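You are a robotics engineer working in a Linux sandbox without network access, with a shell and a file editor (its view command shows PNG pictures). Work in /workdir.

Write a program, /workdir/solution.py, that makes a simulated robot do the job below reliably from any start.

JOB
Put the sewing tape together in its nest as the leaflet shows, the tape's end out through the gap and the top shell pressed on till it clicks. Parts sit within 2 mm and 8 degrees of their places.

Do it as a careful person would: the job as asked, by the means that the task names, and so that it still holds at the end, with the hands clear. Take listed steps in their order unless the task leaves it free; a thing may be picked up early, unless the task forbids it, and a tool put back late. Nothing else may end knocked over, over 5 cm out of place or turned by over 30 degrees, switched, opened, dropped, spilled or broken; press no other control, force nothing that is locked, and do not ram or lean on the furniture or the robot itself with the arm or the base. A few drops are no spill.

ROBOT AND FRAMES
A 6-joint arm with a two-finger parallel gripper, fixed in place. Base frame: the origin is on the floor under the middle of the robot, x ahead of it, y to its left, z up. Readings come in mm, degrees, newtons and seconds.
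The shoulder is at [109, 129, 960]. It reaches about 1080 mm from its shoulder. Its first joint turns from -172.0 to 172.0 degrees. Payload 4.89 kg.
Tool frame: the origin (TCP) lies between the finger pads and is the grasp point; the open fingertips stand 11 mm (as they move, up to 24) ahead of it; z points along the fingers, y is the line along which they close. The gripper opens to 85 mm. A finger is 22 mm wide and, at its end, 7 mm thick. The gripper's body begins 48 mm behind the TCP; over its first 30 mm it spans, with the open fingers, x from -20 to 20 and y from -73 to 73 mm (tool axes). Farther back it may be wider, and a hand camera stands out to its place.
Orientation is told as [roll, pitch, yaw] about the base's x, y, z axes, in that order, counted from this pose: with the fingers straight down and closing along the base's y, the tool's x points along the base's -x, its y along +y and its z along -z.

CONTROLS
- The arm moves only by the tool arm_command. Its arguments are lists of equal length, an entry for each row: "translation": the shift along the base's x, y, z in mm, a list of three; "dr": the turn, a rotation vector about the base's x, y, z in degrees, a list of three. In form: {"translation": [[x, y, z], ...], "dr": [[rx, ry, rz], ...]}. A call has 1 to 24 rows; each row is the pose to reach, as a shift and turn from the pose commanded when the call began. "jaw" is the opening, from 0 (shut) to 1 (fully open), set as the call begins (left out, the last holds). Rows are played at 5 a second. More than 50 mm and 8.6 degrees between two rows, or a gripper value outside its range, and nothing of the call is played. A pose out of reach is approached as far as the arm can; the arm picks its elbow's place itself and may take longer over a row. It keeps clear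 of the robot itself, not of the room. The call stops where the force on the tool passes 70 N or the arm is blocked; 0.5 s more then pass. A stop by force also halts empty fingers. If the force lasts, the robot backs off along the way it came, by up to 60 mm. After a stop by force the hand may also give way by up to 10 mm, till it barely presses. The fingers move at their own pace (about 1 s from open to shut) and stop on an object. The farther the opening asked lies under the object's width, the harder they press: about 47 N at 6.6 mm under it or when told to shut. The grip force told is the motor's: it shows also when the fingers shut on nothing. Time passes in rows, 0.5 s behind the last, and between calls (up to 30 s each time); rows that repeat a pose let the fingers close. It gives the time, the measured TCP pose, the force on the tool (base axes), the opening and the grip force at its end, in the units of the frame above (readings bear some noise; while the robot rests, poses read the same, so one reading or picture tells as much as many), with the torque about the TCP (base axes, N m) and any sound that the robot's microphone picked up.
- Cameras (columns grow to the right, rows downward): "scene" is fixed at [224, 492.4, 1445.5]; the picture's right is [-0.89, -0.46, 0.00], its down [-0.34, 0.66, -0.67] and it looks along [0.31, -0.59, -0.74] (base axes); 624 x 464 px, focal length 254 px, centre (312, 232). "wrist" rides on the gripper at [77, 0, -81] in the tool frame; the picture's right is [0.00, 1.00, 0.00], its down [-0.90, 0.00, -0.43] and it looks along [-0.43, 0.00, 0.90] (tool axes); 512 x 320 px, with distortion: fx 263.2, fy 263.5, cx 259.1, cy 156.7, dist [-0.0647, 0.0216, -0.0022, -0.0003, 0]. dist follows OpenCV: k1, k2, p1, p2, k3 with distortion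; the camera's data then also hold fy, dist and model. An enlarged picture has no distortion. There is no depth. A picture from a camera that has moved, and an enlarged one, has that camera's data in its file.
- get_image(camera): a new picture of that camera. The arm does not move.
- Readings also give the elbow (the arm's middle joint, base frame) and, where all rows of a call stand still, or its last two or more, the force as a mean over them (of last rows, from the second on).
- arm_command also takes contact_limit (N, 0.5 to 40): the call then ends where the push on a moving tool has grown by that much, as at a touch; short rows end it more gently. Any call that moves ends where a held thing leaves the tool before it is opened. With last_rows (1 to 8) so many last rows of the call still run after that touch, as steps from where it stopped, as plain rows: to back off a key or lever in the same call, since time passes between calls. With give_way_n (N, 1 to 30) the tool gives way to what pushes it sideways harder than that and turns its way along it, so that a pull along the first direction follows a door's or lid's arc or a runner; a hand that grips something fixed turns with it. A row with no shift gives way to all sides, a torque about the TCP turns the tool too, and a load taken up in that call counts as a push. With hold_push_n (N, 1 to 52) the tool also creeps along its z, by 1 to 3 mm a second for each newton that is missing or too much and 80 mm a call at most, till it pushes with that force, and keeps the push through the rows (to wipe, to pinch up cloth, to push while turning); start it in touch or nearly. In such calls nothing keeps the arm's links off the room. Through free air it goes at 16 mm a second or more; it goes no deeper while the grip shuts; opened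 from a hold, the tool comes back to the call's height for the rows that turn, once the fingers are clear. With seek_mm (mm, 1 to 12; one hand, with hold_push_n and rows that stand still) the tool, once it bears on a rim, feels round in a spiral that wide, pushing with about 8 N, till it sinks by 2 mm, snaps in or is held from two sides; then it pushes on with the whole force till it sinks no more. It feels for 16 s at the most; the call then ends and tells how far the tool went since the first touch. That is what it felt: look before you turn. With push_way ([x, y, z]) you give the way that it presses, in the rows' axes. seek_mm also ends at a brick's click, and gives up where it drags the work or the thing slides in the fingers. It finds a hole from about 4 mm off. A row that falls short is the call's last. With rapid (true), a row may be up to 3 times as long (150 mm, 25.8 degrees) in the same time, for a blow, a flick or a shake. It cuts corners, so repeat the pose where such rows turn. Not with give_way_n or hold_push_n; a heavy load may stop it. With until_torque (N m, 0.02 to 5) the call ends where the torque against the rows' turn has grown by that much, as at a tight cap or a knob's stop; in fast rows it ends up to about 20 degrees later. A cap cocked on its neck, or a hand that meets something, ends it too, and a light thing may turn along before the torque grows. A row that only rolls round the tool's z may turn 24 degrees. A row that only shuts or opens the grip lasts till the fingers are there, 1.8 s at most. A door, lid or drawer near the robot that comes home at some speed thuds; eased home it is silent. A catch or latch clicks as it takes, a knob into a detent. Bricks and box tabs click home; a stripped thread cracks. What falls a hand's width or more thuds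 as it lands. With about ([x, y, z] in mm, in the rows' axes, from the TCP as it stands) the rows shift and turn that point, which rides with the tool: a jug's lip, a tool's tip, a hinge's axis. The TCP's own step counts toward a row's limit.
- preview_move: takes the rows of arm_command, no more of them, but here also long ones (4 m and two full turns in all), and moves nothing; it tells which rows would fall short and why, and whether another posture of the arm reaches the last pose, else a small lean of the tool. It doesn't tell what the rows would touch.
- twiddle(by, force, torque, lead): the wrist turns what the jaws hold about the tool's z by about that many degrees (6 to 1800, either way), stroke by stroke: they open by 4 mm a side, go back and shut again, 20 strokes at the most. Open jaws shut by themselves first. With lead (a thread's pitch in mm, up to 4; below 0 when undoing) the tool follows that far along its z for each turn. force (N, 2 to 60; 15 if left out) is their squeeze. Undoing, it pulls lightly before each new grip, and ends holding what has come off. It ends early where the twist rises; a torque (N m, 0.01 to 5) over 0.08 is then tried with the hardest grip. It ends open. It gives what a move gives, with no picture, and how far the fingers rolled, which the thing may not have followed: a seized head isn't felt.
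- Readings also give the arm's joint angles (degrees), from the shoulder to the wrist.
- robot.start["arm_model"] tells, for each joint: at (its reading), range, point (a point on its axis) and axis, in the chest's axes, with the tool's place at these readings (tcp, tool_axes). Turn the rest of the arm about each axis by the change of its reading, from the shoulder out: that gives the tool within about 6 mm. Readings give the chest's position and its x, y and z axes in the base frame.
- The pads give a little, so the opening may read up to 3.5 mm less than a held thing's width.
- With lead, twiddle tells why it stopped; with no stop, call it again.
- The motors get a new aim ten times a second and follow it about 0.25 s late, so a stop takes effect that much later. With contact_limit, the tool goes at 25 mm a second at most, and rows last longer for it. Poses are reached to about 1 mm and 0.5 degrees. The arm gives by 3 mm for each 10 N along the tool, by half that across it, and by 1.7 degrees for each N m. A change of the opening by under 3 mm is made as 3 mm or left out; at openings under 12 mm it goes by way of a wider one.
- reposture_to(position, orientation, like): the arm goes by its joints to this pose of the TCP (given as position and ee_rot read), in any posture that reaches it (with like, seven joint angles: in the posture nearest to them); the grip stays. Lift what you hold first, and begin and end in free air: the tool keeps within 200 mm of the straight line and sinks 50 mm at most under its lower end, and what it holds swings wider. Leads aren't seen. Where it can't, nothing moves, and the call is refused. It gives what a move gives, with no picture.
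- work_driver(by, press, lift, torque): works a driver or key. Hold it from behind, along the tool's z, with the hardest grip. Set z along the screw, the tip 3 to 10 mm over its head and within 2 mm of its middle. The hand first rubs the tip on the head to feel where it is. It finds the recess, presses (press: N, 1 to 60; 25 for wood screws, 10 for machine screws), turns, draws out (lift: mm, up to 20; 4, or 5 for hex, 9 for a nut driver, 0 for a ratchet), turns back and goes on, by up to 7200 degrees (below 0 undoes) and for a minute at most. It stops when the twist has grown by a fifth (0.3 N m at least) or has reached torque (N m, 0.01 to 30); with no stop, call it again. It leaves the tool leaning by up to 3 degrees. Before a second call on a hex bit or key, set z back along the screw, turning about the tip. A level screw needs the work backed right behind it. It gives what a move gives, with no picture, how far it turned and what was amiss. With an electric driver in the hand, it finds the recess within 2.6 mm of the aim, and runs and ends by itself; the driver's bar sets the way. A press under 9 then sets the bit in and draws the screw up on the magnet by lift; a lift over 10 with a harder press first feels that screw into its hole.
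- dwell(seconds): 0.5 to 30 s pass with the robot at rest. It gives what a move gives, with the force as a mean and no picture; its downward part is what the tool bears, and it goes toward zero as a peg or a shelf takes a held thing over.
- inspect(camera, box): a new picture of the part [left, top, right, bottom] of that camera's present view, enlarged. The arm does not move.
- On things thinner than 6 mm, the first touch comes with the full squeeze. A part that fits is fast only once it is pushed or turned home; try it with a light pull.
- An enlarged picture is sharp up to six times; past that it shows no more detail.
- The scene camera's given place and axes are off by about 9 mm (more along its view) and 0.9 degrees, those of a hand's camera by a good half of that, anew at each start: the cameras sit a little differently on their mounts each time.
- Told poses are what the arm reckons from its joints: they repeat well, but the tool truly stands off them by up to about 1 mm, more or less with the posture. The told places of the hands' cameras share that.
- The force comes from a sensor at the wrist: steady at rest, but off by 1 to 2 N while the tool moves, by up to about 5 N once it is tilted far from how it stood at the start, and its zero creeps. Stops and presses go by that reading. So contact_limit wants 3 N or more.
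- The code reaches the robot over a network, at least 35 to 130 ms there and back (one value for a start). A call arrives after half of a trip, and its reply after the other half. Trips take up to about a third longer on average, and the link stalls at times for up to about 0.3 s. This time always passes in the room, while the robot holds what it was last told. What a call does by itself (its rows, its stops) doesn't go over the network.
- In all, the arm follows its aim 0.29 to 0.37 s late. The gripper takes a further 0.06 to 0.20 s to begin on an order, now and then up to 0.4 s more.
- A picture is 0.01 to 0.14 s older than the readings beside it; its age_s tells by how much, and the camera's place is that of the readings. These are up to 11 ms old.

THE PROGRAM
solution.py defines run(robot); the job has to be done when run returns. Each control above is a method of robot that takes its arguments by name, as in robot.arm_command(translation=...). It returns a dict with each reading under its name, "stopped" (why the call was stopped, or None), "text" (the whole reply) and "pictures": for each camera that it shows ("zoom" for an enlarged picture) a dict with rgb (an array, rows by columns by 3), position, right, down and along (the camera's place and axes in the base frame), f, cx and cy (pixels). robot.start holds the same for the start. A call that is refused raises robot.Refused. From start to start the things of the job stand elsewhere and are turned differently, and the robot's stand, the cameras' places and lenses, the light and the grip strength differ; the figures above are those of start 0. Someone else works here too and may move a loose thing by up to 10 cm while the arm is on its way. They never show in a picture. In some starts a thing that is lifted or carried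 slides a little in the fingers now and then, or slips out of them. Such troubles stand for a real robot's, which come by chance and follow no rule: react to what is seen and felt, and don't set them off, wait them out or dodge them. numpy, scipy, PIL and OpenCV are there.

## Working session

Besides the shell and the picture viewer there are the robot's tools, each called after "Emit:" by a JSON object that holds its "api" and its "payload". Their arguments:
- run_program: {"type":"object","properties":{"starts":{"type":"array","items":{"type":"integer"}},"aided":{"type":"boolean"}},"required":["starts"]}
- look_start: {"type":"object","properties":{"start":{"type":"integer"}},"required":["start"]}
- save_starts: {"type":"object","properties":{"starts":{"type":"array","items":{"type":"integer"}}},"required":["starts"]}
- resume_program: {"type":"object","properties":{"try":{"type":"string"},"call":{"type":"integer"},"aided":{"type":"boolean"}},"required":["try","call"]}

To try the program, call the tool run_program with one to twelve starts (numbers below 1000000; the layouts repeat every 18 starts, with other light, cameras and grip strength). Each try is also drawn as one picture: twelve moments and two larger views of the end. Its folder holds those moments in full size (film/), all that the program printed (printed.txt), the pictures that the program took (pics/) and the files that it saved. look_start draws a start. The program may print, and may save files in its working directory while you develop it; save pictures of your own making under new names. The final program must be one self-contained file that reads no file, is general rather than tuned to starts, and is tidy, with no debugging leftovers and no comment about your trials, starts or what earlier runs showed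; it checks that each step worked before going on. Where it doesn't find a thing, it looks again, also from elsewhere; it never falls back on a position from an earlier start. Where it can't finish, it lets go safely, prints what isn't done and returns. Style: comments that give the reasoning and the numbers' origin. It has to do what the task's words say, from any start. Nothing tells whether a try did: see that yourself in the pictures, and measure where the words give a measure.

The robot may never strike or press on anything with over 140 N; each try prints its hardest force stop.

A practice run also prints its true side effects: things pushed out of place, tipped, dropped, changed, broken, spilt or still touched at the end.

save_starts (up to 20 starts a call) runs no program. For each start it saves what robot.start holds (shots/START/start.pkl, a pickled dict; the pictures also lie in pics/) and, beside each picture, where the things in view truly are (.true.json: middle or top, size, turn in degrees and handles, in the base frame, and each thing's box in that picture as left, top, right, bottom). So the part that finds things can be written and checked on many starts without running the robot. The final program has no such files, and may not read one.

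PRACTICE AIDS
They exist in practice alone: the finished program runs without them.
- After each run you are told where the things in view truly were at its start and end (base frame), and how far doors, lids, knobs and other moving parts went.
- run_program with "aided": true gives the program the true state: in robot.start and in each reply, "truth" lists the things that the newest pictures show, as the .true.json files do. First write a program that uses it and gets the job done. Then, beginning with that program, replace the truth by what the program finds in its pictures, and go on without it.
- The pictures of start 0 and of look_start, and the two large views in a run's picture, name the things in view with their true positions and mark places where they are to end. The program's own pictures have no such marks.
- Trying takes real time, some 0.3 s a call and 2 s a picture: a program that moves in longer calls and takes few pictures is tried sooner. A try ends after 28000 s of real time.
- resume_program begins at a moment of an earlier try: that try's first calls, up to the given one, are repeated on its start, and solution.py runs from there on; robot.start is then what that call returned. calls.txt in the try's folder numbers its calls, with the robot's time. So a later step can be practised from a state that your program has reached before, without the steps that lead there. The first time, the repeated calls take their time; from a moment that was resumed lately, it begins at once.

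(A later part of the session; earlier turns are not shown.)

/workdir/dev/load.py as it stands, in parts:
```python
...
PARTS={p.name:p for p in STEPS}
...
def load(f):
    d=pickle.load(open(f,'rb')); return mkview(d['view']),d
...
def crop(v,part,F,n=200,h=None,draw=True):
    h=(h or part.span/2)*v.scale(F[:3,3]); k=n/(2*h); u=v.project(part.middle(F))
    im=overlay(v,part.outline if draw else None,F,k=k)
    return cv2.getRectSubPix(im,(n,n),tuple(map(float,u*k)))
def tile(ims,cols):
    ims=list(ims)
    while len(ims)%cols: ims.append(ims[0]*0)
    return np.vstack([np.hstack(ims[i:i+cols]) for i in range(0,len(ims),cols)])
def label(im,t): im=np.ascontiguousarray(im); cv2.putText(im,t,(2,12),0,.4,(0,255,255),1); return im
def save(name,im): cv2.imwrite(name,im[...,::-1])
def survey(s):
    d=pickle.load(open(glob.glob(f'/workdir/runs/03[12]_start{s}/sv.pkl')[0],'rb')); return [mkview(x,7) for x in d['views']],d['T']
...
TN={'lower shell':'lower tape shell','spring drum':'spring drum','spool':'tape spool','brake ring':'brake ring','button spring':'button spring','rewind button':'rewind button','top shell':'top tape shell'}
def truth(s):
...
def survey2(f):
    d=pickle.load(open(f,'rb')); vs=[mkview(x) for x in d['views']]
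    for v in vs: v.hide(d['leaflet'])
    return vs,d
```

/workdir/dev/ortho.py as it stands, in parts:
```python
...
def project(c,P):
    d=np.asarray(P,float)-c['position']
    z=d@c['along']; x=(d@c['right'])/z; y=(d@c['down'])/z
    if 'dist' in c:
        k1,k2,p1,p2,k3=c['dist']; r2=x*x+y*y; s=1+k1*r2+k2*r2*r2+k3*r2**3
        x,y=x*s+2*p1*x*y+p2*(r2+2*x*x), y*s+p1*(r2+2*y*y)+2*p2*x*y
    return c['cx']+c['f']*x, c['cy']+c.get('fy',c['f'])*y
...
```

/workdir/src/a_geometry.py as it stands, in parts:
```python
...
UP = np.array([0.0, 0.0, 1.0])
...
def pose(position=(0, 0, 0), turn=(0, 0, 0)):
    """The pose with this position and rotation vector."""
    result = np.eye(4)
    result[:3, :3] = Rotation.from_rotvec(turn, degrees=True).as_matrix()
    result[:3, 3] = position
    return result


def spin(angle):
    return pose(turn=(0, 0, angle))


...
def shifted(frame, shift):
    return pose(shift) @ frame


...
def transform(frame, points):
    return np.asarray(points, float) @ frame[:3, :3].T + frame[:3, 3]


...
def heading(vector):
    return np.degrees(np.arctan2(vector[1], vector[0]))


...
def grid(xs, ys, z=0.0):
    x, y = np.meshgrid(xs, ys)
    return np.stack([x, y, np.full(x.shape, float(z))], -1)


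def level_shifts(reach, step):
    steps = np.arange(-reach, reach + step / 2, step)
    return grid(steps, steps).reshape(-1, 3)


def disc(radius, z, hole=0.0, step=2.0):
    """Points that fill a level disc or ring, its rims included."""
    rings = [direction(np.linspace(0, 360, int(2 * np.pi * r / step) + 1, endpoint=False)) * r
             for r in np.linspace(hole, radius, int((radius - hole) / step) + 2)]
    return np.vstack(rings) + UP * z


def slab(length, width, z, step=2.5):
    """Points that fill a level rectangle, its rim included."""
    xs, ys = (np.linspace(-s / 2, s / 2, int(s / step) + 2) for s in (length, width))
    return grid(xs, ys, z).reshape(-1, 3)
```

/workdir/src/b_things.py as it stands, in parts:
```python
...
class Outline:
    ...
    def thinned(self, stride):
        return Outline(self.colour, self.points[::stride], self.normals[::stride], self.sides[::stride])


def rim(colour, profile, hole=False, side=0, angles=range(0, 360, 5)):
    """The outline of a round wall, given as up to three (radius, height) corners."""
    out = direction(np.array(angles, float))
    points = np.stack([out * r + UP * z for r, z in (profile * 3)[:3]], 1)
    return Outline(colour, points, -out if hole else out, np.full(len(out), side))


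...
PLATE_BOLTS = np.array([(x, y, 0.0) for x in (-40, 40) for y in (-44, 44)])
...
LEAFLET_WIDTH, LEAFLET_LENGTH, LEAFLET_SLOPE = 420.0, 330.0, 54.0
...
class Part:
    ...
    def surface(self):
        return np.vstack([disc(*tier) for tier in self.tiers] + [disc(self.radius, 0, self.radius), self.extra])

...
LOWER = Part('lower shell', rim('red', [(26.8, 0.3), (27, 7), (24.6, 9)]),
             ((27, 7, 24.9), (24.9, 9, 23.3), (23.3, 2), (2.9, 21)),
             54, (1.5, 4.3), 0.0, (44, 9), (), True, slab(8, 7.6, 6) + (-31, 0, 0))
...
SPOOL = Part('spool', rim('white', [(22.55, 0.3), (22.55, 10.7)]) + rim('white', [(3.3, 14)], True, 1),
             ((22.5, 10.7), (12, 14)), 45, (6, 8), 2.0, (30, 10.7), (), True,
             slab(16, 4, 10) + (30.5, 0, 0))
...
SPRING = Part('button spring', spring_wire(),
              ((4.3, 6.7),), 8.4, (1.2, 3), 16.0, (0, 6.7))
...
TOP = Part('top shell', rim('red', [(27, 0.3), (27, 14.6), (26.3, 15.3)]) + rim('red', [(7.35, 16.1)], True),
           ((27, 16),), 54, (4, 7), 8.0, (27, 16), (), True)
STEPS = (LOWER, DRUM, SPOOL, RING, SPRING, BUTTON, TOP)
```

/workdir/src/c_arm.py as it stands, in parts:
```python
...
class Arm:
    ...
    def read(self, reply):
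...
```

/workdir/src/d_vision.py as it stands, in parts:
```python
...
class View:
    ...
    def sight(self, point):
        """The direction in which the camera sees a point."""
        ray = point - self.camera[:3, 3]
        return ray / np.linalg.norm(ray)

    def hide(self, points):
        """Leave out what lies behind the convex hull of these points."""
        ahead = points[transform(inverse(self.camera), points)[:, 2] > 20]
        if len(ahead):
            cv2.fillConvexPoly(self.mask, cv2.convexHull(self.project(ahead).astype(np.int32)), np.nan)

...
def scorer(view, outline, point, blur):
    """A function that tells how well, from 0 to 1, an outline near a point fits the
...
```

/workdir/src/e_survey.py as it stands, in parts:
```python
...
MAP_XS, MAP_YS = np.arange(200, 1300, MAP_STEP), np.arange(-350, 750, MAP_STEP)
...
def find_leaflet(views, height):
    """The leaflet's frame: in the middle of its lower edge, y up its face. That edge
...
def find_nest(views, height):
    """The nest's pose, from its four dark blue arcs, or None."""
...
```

View /workdir/pics/leaf.png

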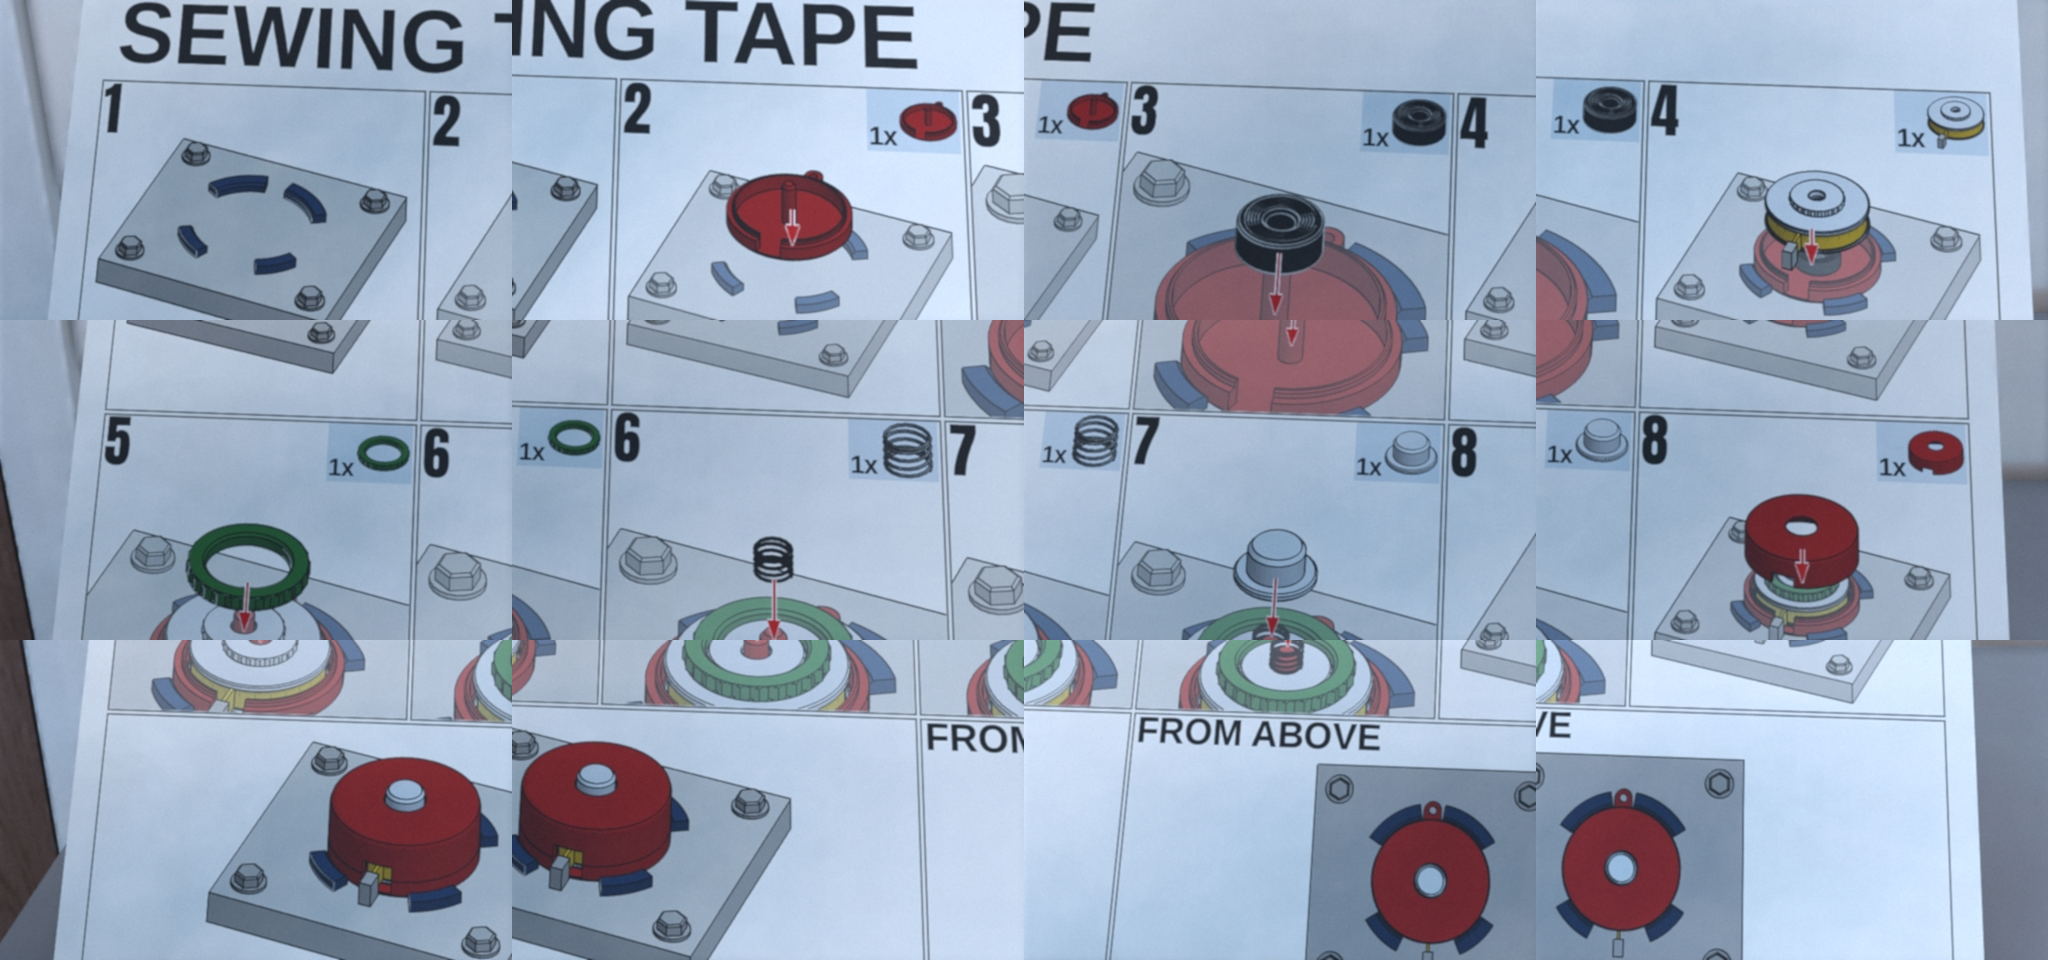

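```bash
cd /workdir && cat > /tmp/w/v1.py <<'E'
exec(open('/workdir/dev/load.py').read())
ims=[]
for r in ('035_start20','035_start21','035_start25','035_start27','035_start31'):
    for n in range(5,12):
        try: v,d=load(f'runs/{r}/n{n:03d}.pkl')
        except Exception as e: continue
        p=PARTS[d['part']]; ims.append(label(crop(v,p,d['frame'],180,draw=False,h=max(p.span/2,20)),f"{r[-2:]} {d['share']:.2f}"))
save('pics/v1.png',tile(ims,7))
E
python3 /tmp/w/v1.py
```

```text
(no output)
```

View /workdir/pics/v1.png

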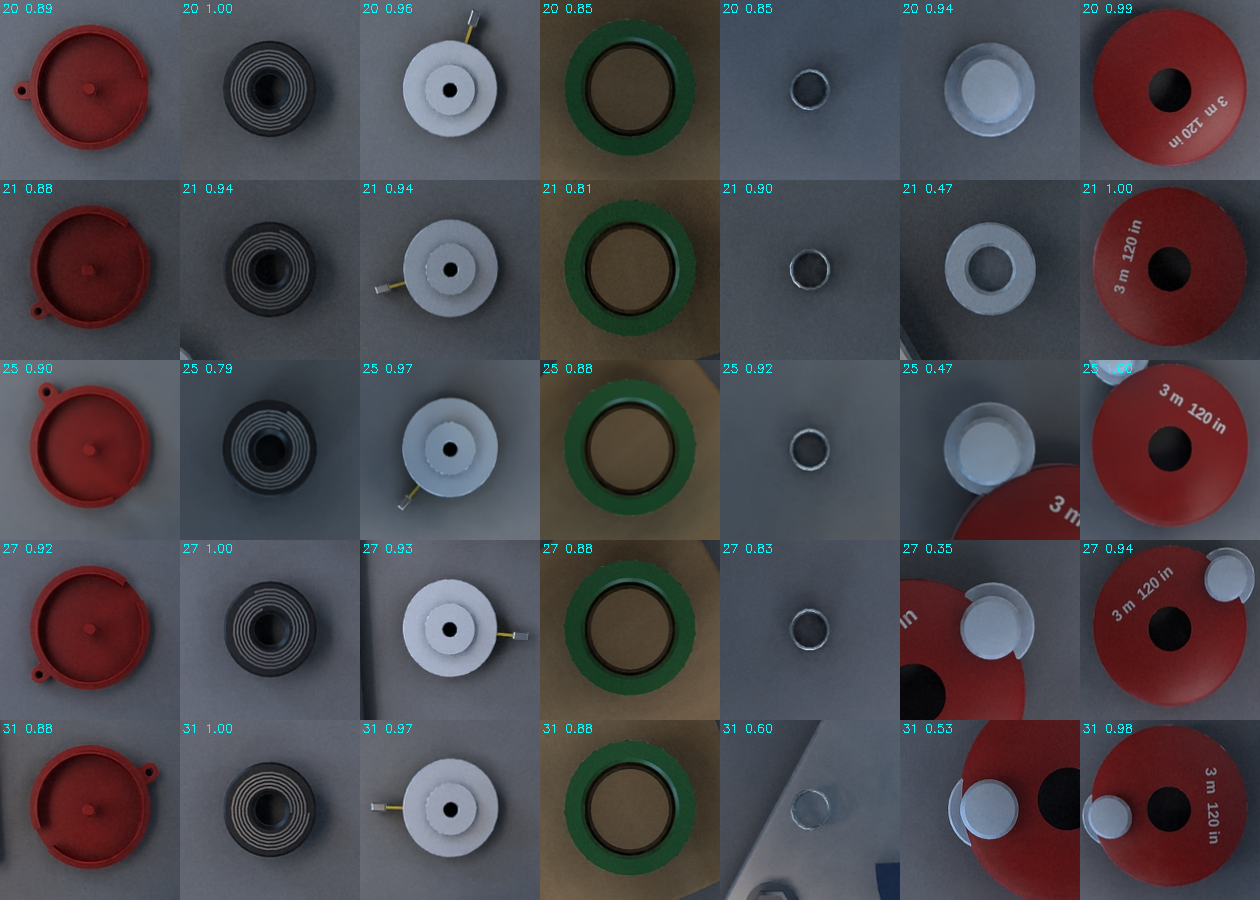

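```bash
cd /workdir && for r in 019_start7 029_start13 030_start13; do echo == $r; cut -c1-200 runs/$r/printed.txt | head -50; done; awk '/^def run/,0' runs/019_start7/solution.py
```

```text
== 019_start7
10.0 0.4 [0.6 0.6 1.2]
[53] #6 grip rewind button foot [843. 111. 741.] yaw -173.0 slant 0.0 share 0.00 ('| true', [844.0, 109.0, 745.0], [737.0, 752.0], -87.0, 12)
grip [0.3 0.5 0.9] 10.0 0.1 {'name': 'top tape shell', 'centre': [850.0, 74.0, 744.0], 'size': [54.0, 54.0, 16.0], 'yaw': -50.0, 'tilt': 15, 'foot_top_z': [727.0, 761.0]}
None
[56] #7 up rewind button foot [843. 111. 741.] yaw -173.0 slant 0.0 share 0.00 ('| true', [844.0, 114.0, 735.0], [730.0, 739.0], -100.0, 0)
up [0.3 0.1 0.2] 10.0 0.1 {'name': 'top tape shell', 'centre': [850.0, 74.0, 738.0], 'size': [54.0, 54.0, 16.0], 'yaw': -46.0, 'tilt': 0, 'foot_top_z': [730.0, 746.0]}
None
[59] #8 up rewind button foot [843. 111. 741.] yaw -173.0 slant 0.0 share 0.00 ('| true', [844.0, 114.0, 735.0], [730.0, 739.0], -100.0, 0)
up [0.3 0.2 0. ] 10.0 0.1 {'name': 'top tape shell', 'centre': [850.0, 74.0, 738.0], 'size': [54.0, 54.0, 16.0], 'yaw': -46.0, 'tilt': 0, 'foot_top_z': [730.0, 746.0]}
None
[62] #9 up rewind button foot [843. 111. 741.] yaw -173.0 slant 0.0 share 0.00 ('| true', [844.0, 114.0, 735.0], [730.0, 739.0], -100.0, 0)
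up [ 0.8 -0.2 -0.7] 10.0 0.1 {'name': 'top tape shell', 'centre': [850.0, 74.0, 738.0], 'size': [54.0, 54.0, 16.0], 'yaw': -46.0, 'tilt': 0, 'foot_top_z': [730.0, 746.0]}
[66] #10 out rewind button foot [843. 111. 741.] yaw -173.0 slant 0.0 share 0.00 ('| true', [844.0, 114.0, 735.0], [730.0, 739.0], -100.0, 0)
out [ 0.5 -0.7  0. ] 10.0 0.1 {'name': 'top tape shell', 'centre': [850.0, 74.0, 738.0], 'size': [54.0, 54.0, 16.0], 'yaw': -46.0, 'tilt': 0, 'foot_top_z': [730.0, 746.0]}
== 029_start13
s [661.1 200.5 789.1] [ 0.1  0.1 -1.2] 21.9 0.0 [659.0, 192.0, 738.0] 0 [730.0, 746.0] [661.0, 219.0, 748.0] 3 140.0 r 27.1
[69] #7 s rewind button foot [740. 158. 742.] yaw 174.0 slant 0.0 share 0.00 ('| true', [661.0, 219.0, 748.0], [742.0, 753.0], 140.0, 3)
truth {'name': 'top tape shell', 'centre': [659.0, 192.0, 738.0], 'size': [54.0, 54.0, 16.0], 'yaw': 176.0, 'tilt': 0, 'foot_top_z': [730.0, 746.0]}
truth {'name': 'rewind button', 'centre': [661.0, 219.0, 748.0], 'size': [19.0, 20.0, 9.0], 'yaw': 140.0, 'tilt': 3, 'foot_top_z': [742.0, 753.0]}
grip [660.9 218.9 771.6] [-0.1  0.3  2. ] 14.0 48.4 [659.0, 192.0, 739.0] 4 [730.0, 749.0] [661.0, 219.0, 748.0] 3 140.0 r 27.1
[74] #8 grip rewind button foot [661. 219. 742.] yaw 50.0 slant 0.0 share 0.00 ('| true', [661.0, 219.0, 748.0], [743.0, 754.0], 140.0, 3)
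butt [661.1 220.3 771.6] [-0.5 -0.6  2.8] 14.0 48.5 [659.0, 193.0, 739.0] 4 [730.0, 749.0] [661.0, 220.0, 748.0] 3 140.0 r 27.1
[77] #9 butt rewind button foot [661. 219. 742.] yaw 50.0 slant 0.0 share 0.00 ('| true', [661.0, 220.0, 748.0], [743.0, 753.0], 140.0, 3)
far down [661.1 216.3 772.8] [ 0.1 -2.3  0.5] 14.0 49.1 [659.0, 193.0, 738.0] 1 [730.0, 747.0] [661.0, 220.0, 750.0] 7 140.0 r 27.1
[80] #10 far down rewind button foot [661. 219. 742.] yaw 50.0 slant 0.0 share 0.00 ('| true', [661.0, 220.0, 750.0], [743.0, 756.0], 140.0, 7)
pull [661.8 221.2 771.7] [-0.2 -7.5  6.3] 14.0 49.1 [660.0, 193.0, 739.0] 3 [730.0, 749.0] [662.0, 221.0, 748.0] 2 140.0 r 28.1
[84] #11 pull rewind button foot [661. 219. 742.] yaw 50.0 slant 0.0 share 0.00 ('| true', [662.0, 221.0, 748.0], [743.0, 753.0], 140.0, 2)
twist [660.8 222.8 771.9] [ 0.2 -2.1  3.3] 14.0 48.8 [659.0, 193.0, 740.0] 5 [730.0, 750.0] [661.0, 222.0, 748.0] 0 141.0 r 29.1
[89] #12 twist rewind button foot [661. 219. 742.] yaw 50.0 slant 0.0 share 0.00 ('| true', [661.0, 222.0, 748.0], [744.0, 753.0], 141.0, 0)
far down [660.5 219.7 771.9] [ 0.9 -7.1 -0.6] 14.0 49.0 [658.0, 193.0, 738.0] 0 [730.0, 746.0] [660.0, 223.0, 749.0] 5 141.0 r 30.1
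[93] #13 far down rewind button foot [661. 219. 742.] yaw 50.0 slant 0.0 share 0.00 ('| true', [660.0, 223.0, 749.0], [743.0, 754.0], 141.0, 5)
pull [660.8 224.8 771.4] [ 0.7 -8.6  1.7] 14.0 49.1 [658.0, 193.0, 742.0] 9 [730.0, 754.0] [661.0, 224.0, 748.0] 4 141.0 r 31.1
[97] #14 pull rewind button foot [661. 219. 742.] yaw 50.0 slant 0.0 share 0.00 ('| true', [661.0, 224.0, 748.0], [742.0, 753.0], 141.0, 4)
twist [661.2 227.7 771.5] [ 0.3 -1.4  2.8] 13.5 48.7 [663.0, 193.0, 744.0] 12 [730.0, 758.0] [661.0, 225.0, 748.0] 7 148.0 r 32.1
[102] #15 twist rewind button foot [661. 219. 742.] yaw 50.0 slant 0.0 share 0.00 ('| true', [661.0, 225.0, 748.0], [741.0, 754.0], 148.0, 7)
far down [661.4 227.5 773.9] [-0.4  1.3  3.1] 13.5 48.8 [663.0, 194.0, 754.0] 26 [735.0, 774.0] [661.0, 227.0, 750.0] 21 149.0 r 33.1
[106] #16 far down rewind button foot [661. 219. 742.] yaw 50.0 slant 0.0 share 0.00 ('| true', [661.0, 227.0, 750.0], [740.0, 759.0], 149.0, 21)
pull [661.6 233.1 774.6] [-0.1 -2.3  9.5] 13.5 47.9 [663.0, 197.0, 761.0] 35 [738.0, 783.0] [662.0, 229.0, 751.0] 30 150.0 r 32.0
[110] #17 pull rewind button foot [661. 219. 742.] yaw 50.0 slant 0.0 share 0.00 ('| true', [662.0, 229.0, 751.0], [740.0, 762.0], 150.0, 30)
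twist [661.6 233.5 774.1] [ 0.4 -0.7  9.9] 13.5 48.9 [662.0, 197.0, 758.0] 32 [737.0, 779.0] [662.0, 229.0, 750.0] 27 148.0 r 32.0
[115] #18 twist rewind button foot [661. 219. 742.] yaw 50.0 slant 0.0 share 0.00 ('| true', [662.0, 229.0, 750.0], [740.0, 761.0], 148.0, 27)
up [660.4 236.2 785.7] [-0.1  0.1 -1. ] 13.5 49.1 [661.0, 200.0, 770.0] 34 [748.0, 792.0] [660.0, 232.0, 762.0] 29 148.0 r 32.0
[120] #19 up rewind button foot [661. 219. 742.] yaw 50.0 slant 0.0 share 0.00 ('| true', [660.0, 232.0, 762.0], [751.0, 772.0], 148.0, 29)
== 030_start13
s [661.2 200.6 789.1] [ 0.1  0.1 -1.2] 21.9 [659.0, 192.0, 738.0] 0 [661.0, 219.0, 748.0] 3 140.0 r 27.1
[69] #7 s rewind button foot [740. 158. 742.] yaw 174.0 slant 0.0 share 0.00 ('| true', [661.0, 219.0, 748.0], [742.0, 753.0], 140.0, 3)
grip [660.6 219.3 771.6] [0.1 0.6 3.5] 14.0 [659.0, 192.0, 739.0] 3 [661.0, 219.0, 748.0] 3 140.0 r 27.1
far down [660.8 216.4 772. ] [ 0.3 -2.1  2.6] 13.5 [660.0, 193.0, 738.0] 0 [661.0, 220.0, 748.0] 5 143.0 r 27.0
twist [661.  217.2 772.5] [0.7 1.1 2.7] 13.5 [660.0, 192.0, 738.0] 0 [661.0, 221.0, 749.0] 5 144.0 r 29.0
s [660.7 220.7 782.9] [ 0.5 -0.1 -0.4] 22.4 [661.0, 189.0, 738.0] 0 [661.0, 219.0, 748.0] 5 145.0 r 30.0
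[88] #8 s rewind button foot [740. 158. 742.] yaw 174.0 slant 0.0 share 0.00 ('| true', [661.0, 219.0, 748.0], [742.0, 754.0], 145.0, 5)
grip [661.6 219.2 771.1] [ 0.5 -0.6  2. ] 13.5 [661.0, 188.0, 738.0] 1 [662.0, 219.0, 748.0] 4 144.0 r 31.0
far down [660.8 217.9 772.2] [0.  1.5 1.7] 13.5 [661.0, 191.0, 739.0] 2 [661.0, 222.0, 748.0] 2 145.0 r 31.0
twist [662.2 216.9 775.4] [ 1.2 -0.3  8.9] 0.0 [662.0, 192.0, 742.0] 10 [664.0, 225.0, 747.0] 5 141.0 r 33.1
s [662.2 220.6 787.6] [ 0.1  0.  -0.8] 21.9 [673.0, 193.0, 738.0] 0 [674.0, 224.0, 748.0] 5 142.0 r 31.0
[107] #9 s rewind button foot [740. 158. 742.] yaw 174.0 slant 0.0 share 0.00 ('| true', [674.0, 224.0, 748.0], [742.0, 754.0], 142.0, 5)
grip [674.5 223.3 770.5] [-0.2  0.4  1.1] 13.5 [674.0, 192.0, 738.0] 0 [675.0, 224.0, 749.0] 5 144.0 r 32.0
far down [674.7 222.7 771.7] [0.6 1.5 2.4] 13.5 [675.0, 191.0, 744.0] 12 [675.0, 225.0, 748.0] 7 145.0 r 34.0
twist [674.9 222.9 772.9] [1.6 0.3 3.8] 13.5 [675.0, 191.0, 751.0] 21 [675.0, 224.0, 749.0] 16 146.0 r 33.0
s [674.7 225.2 781.9] [ 0.  -0.2 -0.6] 22.4 [674.0, 187.0, 738.0] 0 [675.0, 219.0, 748.0] 5 144.0 r 32.0
[126] #10 s rewind button foot [740. 158. 742.] yaw 174.0 slant 0.0 share 0.00 ('| true', [675.0, 219.0, 748.0], [742.0, 754.0], 144.0, 5)
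grip [675.5 218.4 770.4] [-0.5 -0.3  0.5] 13.5 [676.0, 185.0, 739.0] 1 [675.0, 219.0, 748.0] 4 144.0 r 34.0
far down [675.  223.5 770.9] [ 0.1 -0.3  0.4] 13.5 [675.0, 192.0, 741.0] 7 [675.0, 228.0, 747.0] 3 144.0 r 36.0
twist [675.2 224.2 771.5] [1.8 0.9 3.9] 13.5 [678.0, 192.0, 745.0] 12 [675.0, 228.0, 748.0] 7 145.0 r 36.1
s [674.9 227.4 781.8] [-0.1  0.3 -0.9] 22.4 [679.0, 191.0, 738.0] 0 [674.0, 225.0, 748.0] 5 144.0 r 34.4
[145] #11 s rewind button foot [740. 158. 742.] yaw 174.0 slant 0.0 share 0.00 ('| true', [674.0, 225.0, 748.0], [742.0, 754.0], 144.0, 5)
grip [673.9 224.5 770.2] [ 0.1 -0.3 -0.2] 13.5 [679.0, 191.0, 738.0] 0 [674.0, 225.0, 748.0] 5 145.0 r 34.4
far down [673.9 224.1 771.7] [ 0.4 -0.7  1.9] 13.5 [680.0, 192.0, 738.0] 0 [674.0, 230.0, 749.0] 12 146.0 r 38.5
twist [673.4 223.1 771. ] [-0.2  1.5  2.9] 13.5 [679.0, 189.0, 738.0] 0 [673.0, 229.0, 748.0] 12 145.0 r 40.4
s [673.9 226.1 781.7] [ 0.   0.3 -1.4] 22.4 [679.0, 189.0, 738.0] 0 [674.0, 227.0, 747.0] 0 145.0 r 38.3
[164] #12 s rewind button foot [740. 158. 742.] yaw 174.0 slant 0.0 share 0.00 ('| true', [674.0, 227.0, 747.0], [742.0, 751.0], 145.0, 0)
def run(robot):
    robot=Spy(robot); x=robot.start['position'][0]
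    job=load_state(robot,CFG); arm=job.arm; b=job.bench
    F=b.parts[BUTTON.name]; T=b.parts[TOP.name]; h=heading(F[:3,3]-T[:3,3])
    arm.grip(22)
    c=F[:3,3]+(0.3,0,0); c[2]=747.0+fingertip(14)
    yaw=h if reachable(tool_pose(h,0,c)) else h+180
    job.travel(tool_pose(yaw,0,c+UP*12)); job.lower(12); arm.grip(10); print(arm.gap,arm.squeeze,arm.force)
    def tr(tag):
        v=job.eye.in_hand(arm.tool[:3,3]-UP*28,80); job.note(tag,BUTTON,F,0,v); print(tag,arm.force,arm.gap,arm.squeeze,robot.T['top tape shell'])
    tr('grip')
    if MODE=='up':
        for k in range(3): print(arm.feel(UP*4,8)); tr('up')
        arm.feel(direction(h)*30,8); tr('out')
    else:
        for k in range(3): print(arm.feel(direction(h)*8,8)); tr('out')
        arm.feel(UP*10,8); tr('up')
```

```bash
cd /workdir && python3 - <<'E'
import pickle,glob,numpy as np
for f in sorted(glob.glob('shots/*/start.pkl'))[:6]:
    d=pickle.load(open(f,'rb')); print(f,d['position'],d['ee_rot'],d.get('chest_position') or [ (k,v) for k,v in d.items() if 'chest' in k][:1])
print([k for k in d]); print(d['arm_model'])
E
cat runs/015_start17/printed.txt | cut -c1-160 | grep -v '^ *[0-9]' | head -90
```

```text
shots/0/start.pkl [531.3, -34.9, 973.1] [0.0, 0.0, 0.0] [('chest position', [-0.1, -0.2, 959.8])]
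shots/1/start.pkl [582.4, 103.6, 1006.2] [0.0, 0.0, -0.1] [('chest position', [-0.0, 0.2, 959.9])]
shots/10/start.pkl [490.0, -86.2, 1060.8] [0.0, 0.0, 0.0] [('chest position', [-0.1, -0.0, 960.0])]
shots/11/start.pkl [575.5, -199.5, 986.5] [0.0, 0.0, 0.1] [('chest position', [0.1, -0.0, 960.0])]
shots/12/start.pkl [427.7, 380.8, 1018.1] [0.0, 0.0, 0.0] [('chest position', [-0.1, -0.1, 960.2])]
shots/13/start.pkl [553.3, 86.9, 984.5] [0.0, 0.0, -0.1] [('chest position', [-0.2, 0.1, 960.0])]
['stopped', 'text', 'time', 'position', 'ee_rot', 'ft_force', 'ft_torque', 'finger_gap', 'finger_force', 'joint angles', 'elbow', 'chest position', 'chest axes', 'pictures', 'arm_model']
{'at': [-5.51, 3.23, 0.0, 110.5, 113.71, 90.02, -5.45], 'range': [[-170.0, 170.0], [-95.0, 112.0], [0.0, 0.0], [2.0, 164.0], [-66.0, 273.0], [-170.0, 170.0], [-175.0, 175.0]], 'point': [[60.0, 0.0, 0.0], [73.2, 137.4, 0.0], [73.2, 137.4, 0.0], [84.5, 4.7, 424.3], [441.7, -29.8, 266.6], [453.9, 96.7, 266.6], [553.4, 87.0, 166.5]], 'axis': [[0.0, 0.0, 1.0], [0.096, 0.9954, 0.0], [0.0, 0.0, 0.0], [0.096, 0.9954, 0.0], [-0.096, -0.9954, 0.0], [-0.9954, 0.096, 0.0004], [-0.0004, -0.0003, -1.0]], 'slides': [False, False, False, False, False, False, False], 'tcp': [553.3, 87.0, 24.5], 'tool_axes': [[-1.0, 0.001, 0.0004], [0.001, 1.0, -0.0003], [-0.0004, -0.0003, -1.0]]}
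[139] #21 sight brake ring foot [918.7  156.92 749.99] yaw -105.0 slant 0.1 share 0.93 ('| true', [918.0, 157.0, 751.0], [749.0, 753.0], -15.0, 0)
[142] #22 second brake ring foot [918.72 156.94 749.5 ] yaw -105.0 slant 0.4 share 0.51 ('| true', [918.0, 157.0, 751.0], [749.0, 753.0], -15.0, 0)
[151] #23 pre brake ring foot [918.72 156.94 749.5 ] yaw -105.0 slant 0.4 share 0.00 ('| true', [918.0, 157.0, 751.0], [749.0, 753.0], -15.0, 0)
[154] #24 post brake ring foot [918.72 156.94 749.5 ] yaw -105.0 slant 0.4 share 0.00 ('| true', [915.0, 156.0, 757.0], [744.0, 770.0], -19.0, 26)
[154]   gripped 30.7 0.7 [ 0.1 -0.2  0.7]
Traceback (most recent call last):
  File "solution.py", line 1009, in run
    job.pick(RING)
    ~~~~~~~~^^^^^^
  File "solution.py", line 869, in pick
    raise Trouble(f'the fingers did not close on the {part.name}')
<run_path>.Trouble: the fingers did not close on the brake ring
```

```bash
cd /workdir && cat > /tmp/w/lay.py <<'E'
exec(open('/workdir/dev/load.py').read())
for s in range(18):
    T=truth(s)
    n=[t for k,t in T.items() if 'nest' in k]
    if s==0: print(list(T))
    c=np.array(n[0]['centre'][:2])
    print(s,c,' | '.join('%s %d@%d'%(k[-6:],np.hypot(*(np.array(T[v]['centre'][:2])-c)),heading(np.array(T[v]['centre'][:2])-c)) for k,v in TN.items() if v in T))
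E
python3 /tmp/w/lay.py
```

```text
['lower tape shell', 'spring drum', 'tape spool', 'brake ring', 'button spring', 'rewind button', 'top tape shell', 'small parts board', 'sewing tape leaflet', 'press ram', 'eyelet die', 'return spring', 'tooling rack', 'stop screw', 'clamp knob']Traceback (most recent call last):
  File "/tmp/w/lay.py", line 6, in <module>
    c=np.array(n[0]['centre'][:2])
               ~^^^
IndexError: list index out of range
```

```bash
cd /workdir && cat > /tmp/w/lay.py <<'E'
exec(open('/workdir/dev/load.py').read())
for s in range(18):
    T=truth(s)
    vs,_=survey(s+18)
    d=pickle.load(open(glob.glob(f'/workdir/runs/03[12]_start{s+18}/sv.pkl')[0],'rb'))
    L=find_leaflet(vs,730.)
    pts=transform(L, slab(LEAFLET_WIDTH + 20, LEAFLET_LENGTH, 0, 10)+ (0, LEAFLET_LENGTH / 2, 0))
    for v in vs: v.hide(pts)
    N=find_nest(vs,730.); c=N[:2,3]
    print(s,c,'%d'%heading(N[:3,0]),' | '.join('%s %d@%d'%(k[-6:],np.hypot(*(np.array(T[v]['centre'][:2])-c)),heading(np.array(T[v]['centre'][:2])-c)) for k,v in list(TN.items())+[('board','small parts board')] if v in T),flush=True)
E
time python3 /tmp/w/lay.py
```

```text
0 [650. 268.] -90  shell 142@-113 | g drum 145@136 | spool 165@-163 | e ring 204@7 | spring 74@30 | button 186@-65 |  shell 221@-137 | board 175@0
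1 [704. 172.] -90  shell 131@-109 | g drum 97@-165 | spool 179@177 | e ring 197@-12 | spring 85@136 | button 199@-161 |  shell 146@129 | board 204@-23
2 [760. 170.] -90  shell 161@-90 | g drum 87@85 | spool 172@159 | e ring 167@29 | spring 138@-42 | button 292@-2 |  shell 189@-153 | board 136@21
3 [662. 276.] -90  shell 210@156 | g drum 94@97 | spool 178@-150 | e ring 174@0 | spring 137@145 | button 70@79 |  shell 128@-95 | board 145@-9
4 [868. 220.] -90  shell 133@-92 | g drum 241@-164 | spool 251@168 | e ring 199@3 | spring 110@53 | button 216@-127 |  shell 170@146 | board 187@-7Traceback (most recent call last):
  File "/tmp/w/lay.py", line 9, in <module>
    N=find_nest(vs,730.); c=N[:2,3]
                            ~^^^^^^
TypeError: 'NoneType' object is not subscriptable

real	0m27.599s
user	0m28.584s
sys	0m0.696s
```

```bash
cd /workdir && sed -i 's/    N=find_nest(vs,730.); c=N\[:2,3\]/    N=find_nest(vs,730.)\n    if N is None: print(s,"none"); continue\n    c=N[:2,3]/; s/for s in range(18)/for s in range(5,18)/' /tmp/w/lay.py && python3 /tmp/w/lay.py; for r in runs/034_start41 runs/035_start31; do head -1 $r/printed.txt; grep spring $r/log.txt | grep -v drum | cut -c1-200; done
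```

```text
5 none
6 [766. 262.] -90  shell 239@-143 | g drum 183@160 | spool 192@-178 | e ring 219@18 | spring 91@-175 | button 136@-41 |  shell 79@-92 | board 184@15
7 [812. 214.] -90  shell 159@-110 | g drum 148@30 | spool 180@-147 | e ring 182@-8 | spring 99@99 | button 107@-73 |  shell 141@-73 | board 181@-20
8 [810. 216.] -90  shell 143@-104 | g drum 99@113 | spool 232@-170 | e ring 163@-8 | spring 182@23 | button 102@-66 |  shell 112@152 | board 146@-21
9 [754. 222.] -90  shell 135@-67 | g drum 105@-28 | spool 102@87 | e ring 228@21 | spring 237@179 | button 134@113 |  shell 135@124 | board 204@13
10 [804. 118.] -90  shell 216@-149 | g drum 144@-131 | spool 112@-172 | e ring 204@20 | spring 156@105 | button 179@-23 |  shell 128@134 | board 177@12
11 [766. 112.] -90  shell 280@-172 | g drum 253@39 | spool 134@171 | e ring 181@-17 | spring 244@0 | button 108@45 |  shell 164@-135 | board 166@-29
12 [810. 166.] -90  shell 144@-25 | g drum 178@-155 | spool 205@161 | e ring 224@21 | spring 147@54 | button 212@-15 |  shell 130@-136 | board 195@15
13 [666. 270.] -90  shell 103@78 | g drum 223@-48 | spool 208@180 | e ring 215@17 | spring 55@-164 | button 134@-56 |  shell 133@-48 | board 178@18
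14 [706. 172.] -90  shell 145@-91 | g drum 145@-159 | spool 147@143 | e ring 213@3 | spring 102@-45 | button 215@-129 |  shell 108@109 | board 195@-5
15 [660. 274.] -90  shell 133@-87 | g drum 273@12 | spool 149@-134 | e ring 190@3 | spring 175@-50 | button 231@24 |  shell 221@180 | board 169@-6
16 [706. 270.] -90  shell 202@-123 | g drum 91@91 | spool 213@-178 | e ring 188@-1 | spring 103@63 | button 123@46 |  shell 131@-98 | board 164@-11
17 [708. 118.] -90  shell 123@-120 | g drum 275@-21 | spool 136@-52 | e ring 213@10 | spring 138@96 | button 251@31 |  shell 145@154 | board 180@6
nest [660.38 319.13 741.48] yaw -90.1 slant 0.0 [ 3.67 -2.86  7.34]
[78] #9 rec1 button spring [714.6  338.85 744.38] yaw -120.0 slant 0.2 match 0.67 ('| true', [714.0, 340.0, 745.0], [742.0, 749.0], -176.0, 0)
nest [659.56 270.94 741.88] yaw -89.7 slant 0.0 [-1.7  -4.38 -1.43]
[78] #9 rec1 button spring [611.74 255.44 743.62] yaw -0.0 slant 0.1 match 0.60 ('| true', [613.0, 255.0, 745.0], [742.0, 749.0], 147.0, 0)
```

```bash
cd /workdir && cat > /tmp/w/rk3.py <<'E'
exec(open('/workdir/dev/load.py').read())
hole=rim('bright',[(3.75,.4),(3.75,6.4)],True)
def sight2(views, outlines, radius, height):
    step = float(np.clip(radius / 8, 0.7, 2.0))
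    shifts = level_shifts(32, step)
    side = int(np.sqrt(len(shifts)))
    centres = grid(MAP_XS[::30], MAP_YS[::30], height).reshape(-1, 3)
    found = []
    for view in views:
        size = np.array(view.mask.shape[::-1])
        cells = centres[(np.abs(view.project(centres) - size / 2) < size / 2 + 40).all(1)]
        sc = [scorer(view, o.thinned(3), cells.mean(0), step) for o in outlines]
        for centre in cells:
            table = np.mean([s(pose(centre), shifts) for s in sc],0).reshape(side, side)
            peaks = np.flatnonzero((table == cv2.dilate(table, np.ones((7, 7)))) & (table > 0.12))
            found += [(table.flat[peak], centre + shifts[peak], view.sight(centre + shifts[peak])) for peak in peaks]
    return found
import time
for f in sys.argv[1:]:
    vs,d=survey2(f+'/sv.pkl'); T=d['T']; out=[]
    cal=[load(f+f'/n00{i}.pkl')[0] for i in (1,2,3,4)]
    st=pickle.load(open(glob.glob(f+'/state_*.pkl')[0],'rb'))
    for v in cal: v.camera=v.told@st['eye']['error']; v.hide(d['leaflet'])
    t=T['button spring']
    racks=d['wood'][d['wood'][:,2]>760]
    oth=[racks,racks*(1,1,0)+UP*735]+[transform(d['nest'],disc(6.5,3)+b) for b in PLATE_BOLTS]
    for p in STEPS:
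        if p is SPRING or TN[p.name] not in T: continue
        u=T[TN[p.name]]; F=pose(np.r_[u['centre'][:2],u['foot_top_z'][0]])@spin(u['yaw']-90)
        if p.keyed: F=shifted(F,-transform(spin(u['yaw']-90),[{LOWER:-4,SPOOL:8,TOP:0}[p],0,0]))
        oth.append(transform(F,p.surface()))
    oth=np.vstack(oth)
    for name,ol in (('hole',[hole]),('wire',[SPRING.outline]),('both',[hole,SPRING.outline])):
        t0=time.time()
        c=sorted(sight2(vs+cal,ol,4.3,736),key=lambda e:-e[0])[:400]
        c=sorted([(sc-0.5*(np.linalg.norm(np.cross(oth-pos,ray),axis=1).min()<2),pos) for sc,pos,ray in c],key=lambda e:-e[0]); keep=[]
        for sc,pos in c:
            if all(np.hypot(*(pos-q)[:2])>12 for _,q in keep): keep.append((sc,pos))
        c=keep; r=[i for i,(sc,q) in enumerate(c) if np.hypot(*(q[:2]-t['centre'][:2]))<12]
        if not r: out.append(f"{name}:MISS"); continue
        i=r[0]; other=[sc for k,(sc,q) in enumerate(c) if k not in r]
        out.append(f"{name}:{i} {c[i][0]:.2f}/{other[0] if other else 0:.2f} {time.time()-t0:.0f}s")
    print(f[-7:],' | '.join(out),flush=True)
E
(python3 /tmp/w/rk3.py runs/034_start4{1,2,4} runs/035_start2{0,1,2} > /tmp/w/a.txt 2>&1 &); python3 /tmp/w/rk3.py runs/035_start{25,27,29,30,31}; sleep 25; cat /tmp/w/a.txt
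```

```text
start25 hole:0 0.96/0.90 3s | wire:2 0.17/0.22 6s | both:0 0.56/0.49 8s
start27 hole:0 0.92/0.87 2s | wire:0 0.41/0.32 5s | both:0 0.66/0.54 8s
start29 hole:0 0.99/0.97 2s | wire:0 0.35/0.28 5s | both:0 0.67/0.53 7s
start30 hole:0 0.98/0.89 3s | wire:2 0.18/0.28 5s | both:0 0.57/0.49 8s
start31 hole:20 0.72/0.93 3s | wire:3 0.20/0.32 6s | both:3 0.45/0.55 8s
start41 hole:9 0.74/0.99 3s | wire:1 0.25/0.26 5s | both:1 0.46/0.51 8s
start42 hole:0 0.94/0.90 2s | wire:2 0.25/0.29 5s | both:0 0.60/0.53 7s
start44 hole:0 0.93/0.91 2s | wire:0 0.20/0.20 5s | both:0 0.56/0.48 8s
start20 hole:0 0.99/0.95 3s | wire:2 0.26/0.30 6s | both:0 0.63/0.52 8s
start21 hole:0 0.90/0.87 3s | wire:6 0.12/0.30 6s | both:1 0.51/0.53 8s
start22 hole:0 0.93/0.92 3s | wire:2 0.14/0.28 5s | both:0 0.52/0.50 7s
```

```bash
cd /workdir && python3 - <<'E'
s=open('/tmp/w/rk3.py').read()
s=s.replace("found += [(table.flat[peak], centre + shifts[peak], view.sight(centre + shifts[peak]))","found += [(table.flat[peak], centre + shifts[peak], view.sight(centre + shifts[peak]),view)")
s=s.replace("(('hole',[hole]),('wire',[SPRING.outline]),('both',[hole,SPRING.outline]))","(('both',[hole,SPRING.outline]),)")
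s=s.replace(",pos) for sc,pos,ray in c]",",pos,v) for sc,pos,ray,v in c]").replace("for sc,pos in c:","for sc,pos,v in c:").replace("keep.append((sc,pos))","keep.append((sc,pos)); ims.extend([label(crop(v,SPRING,pose(pos),130,h=22,draw=False),'%.2f %d,%d'%(sc,*pos[:2]))] if len(keep)<9 else [])")
s="ims=[]\n"+s+"save('pics/v1.png',tile(ims,8))\n"
open('/tmp/w/rk4.py','w').write(s)
E
python3 /tmp/w/rk4.py runs/035_start{31,21,22,25} runs/034_start41
```

```text
start31 both:3 0.45/0.55 8s
start21 both:1 0.51/0.53 7s
start22 both:0 0.52/0.50 7s
start25 both:0 0.56/0.49 6s
start41 both:1 0.46/0.51 6s
```

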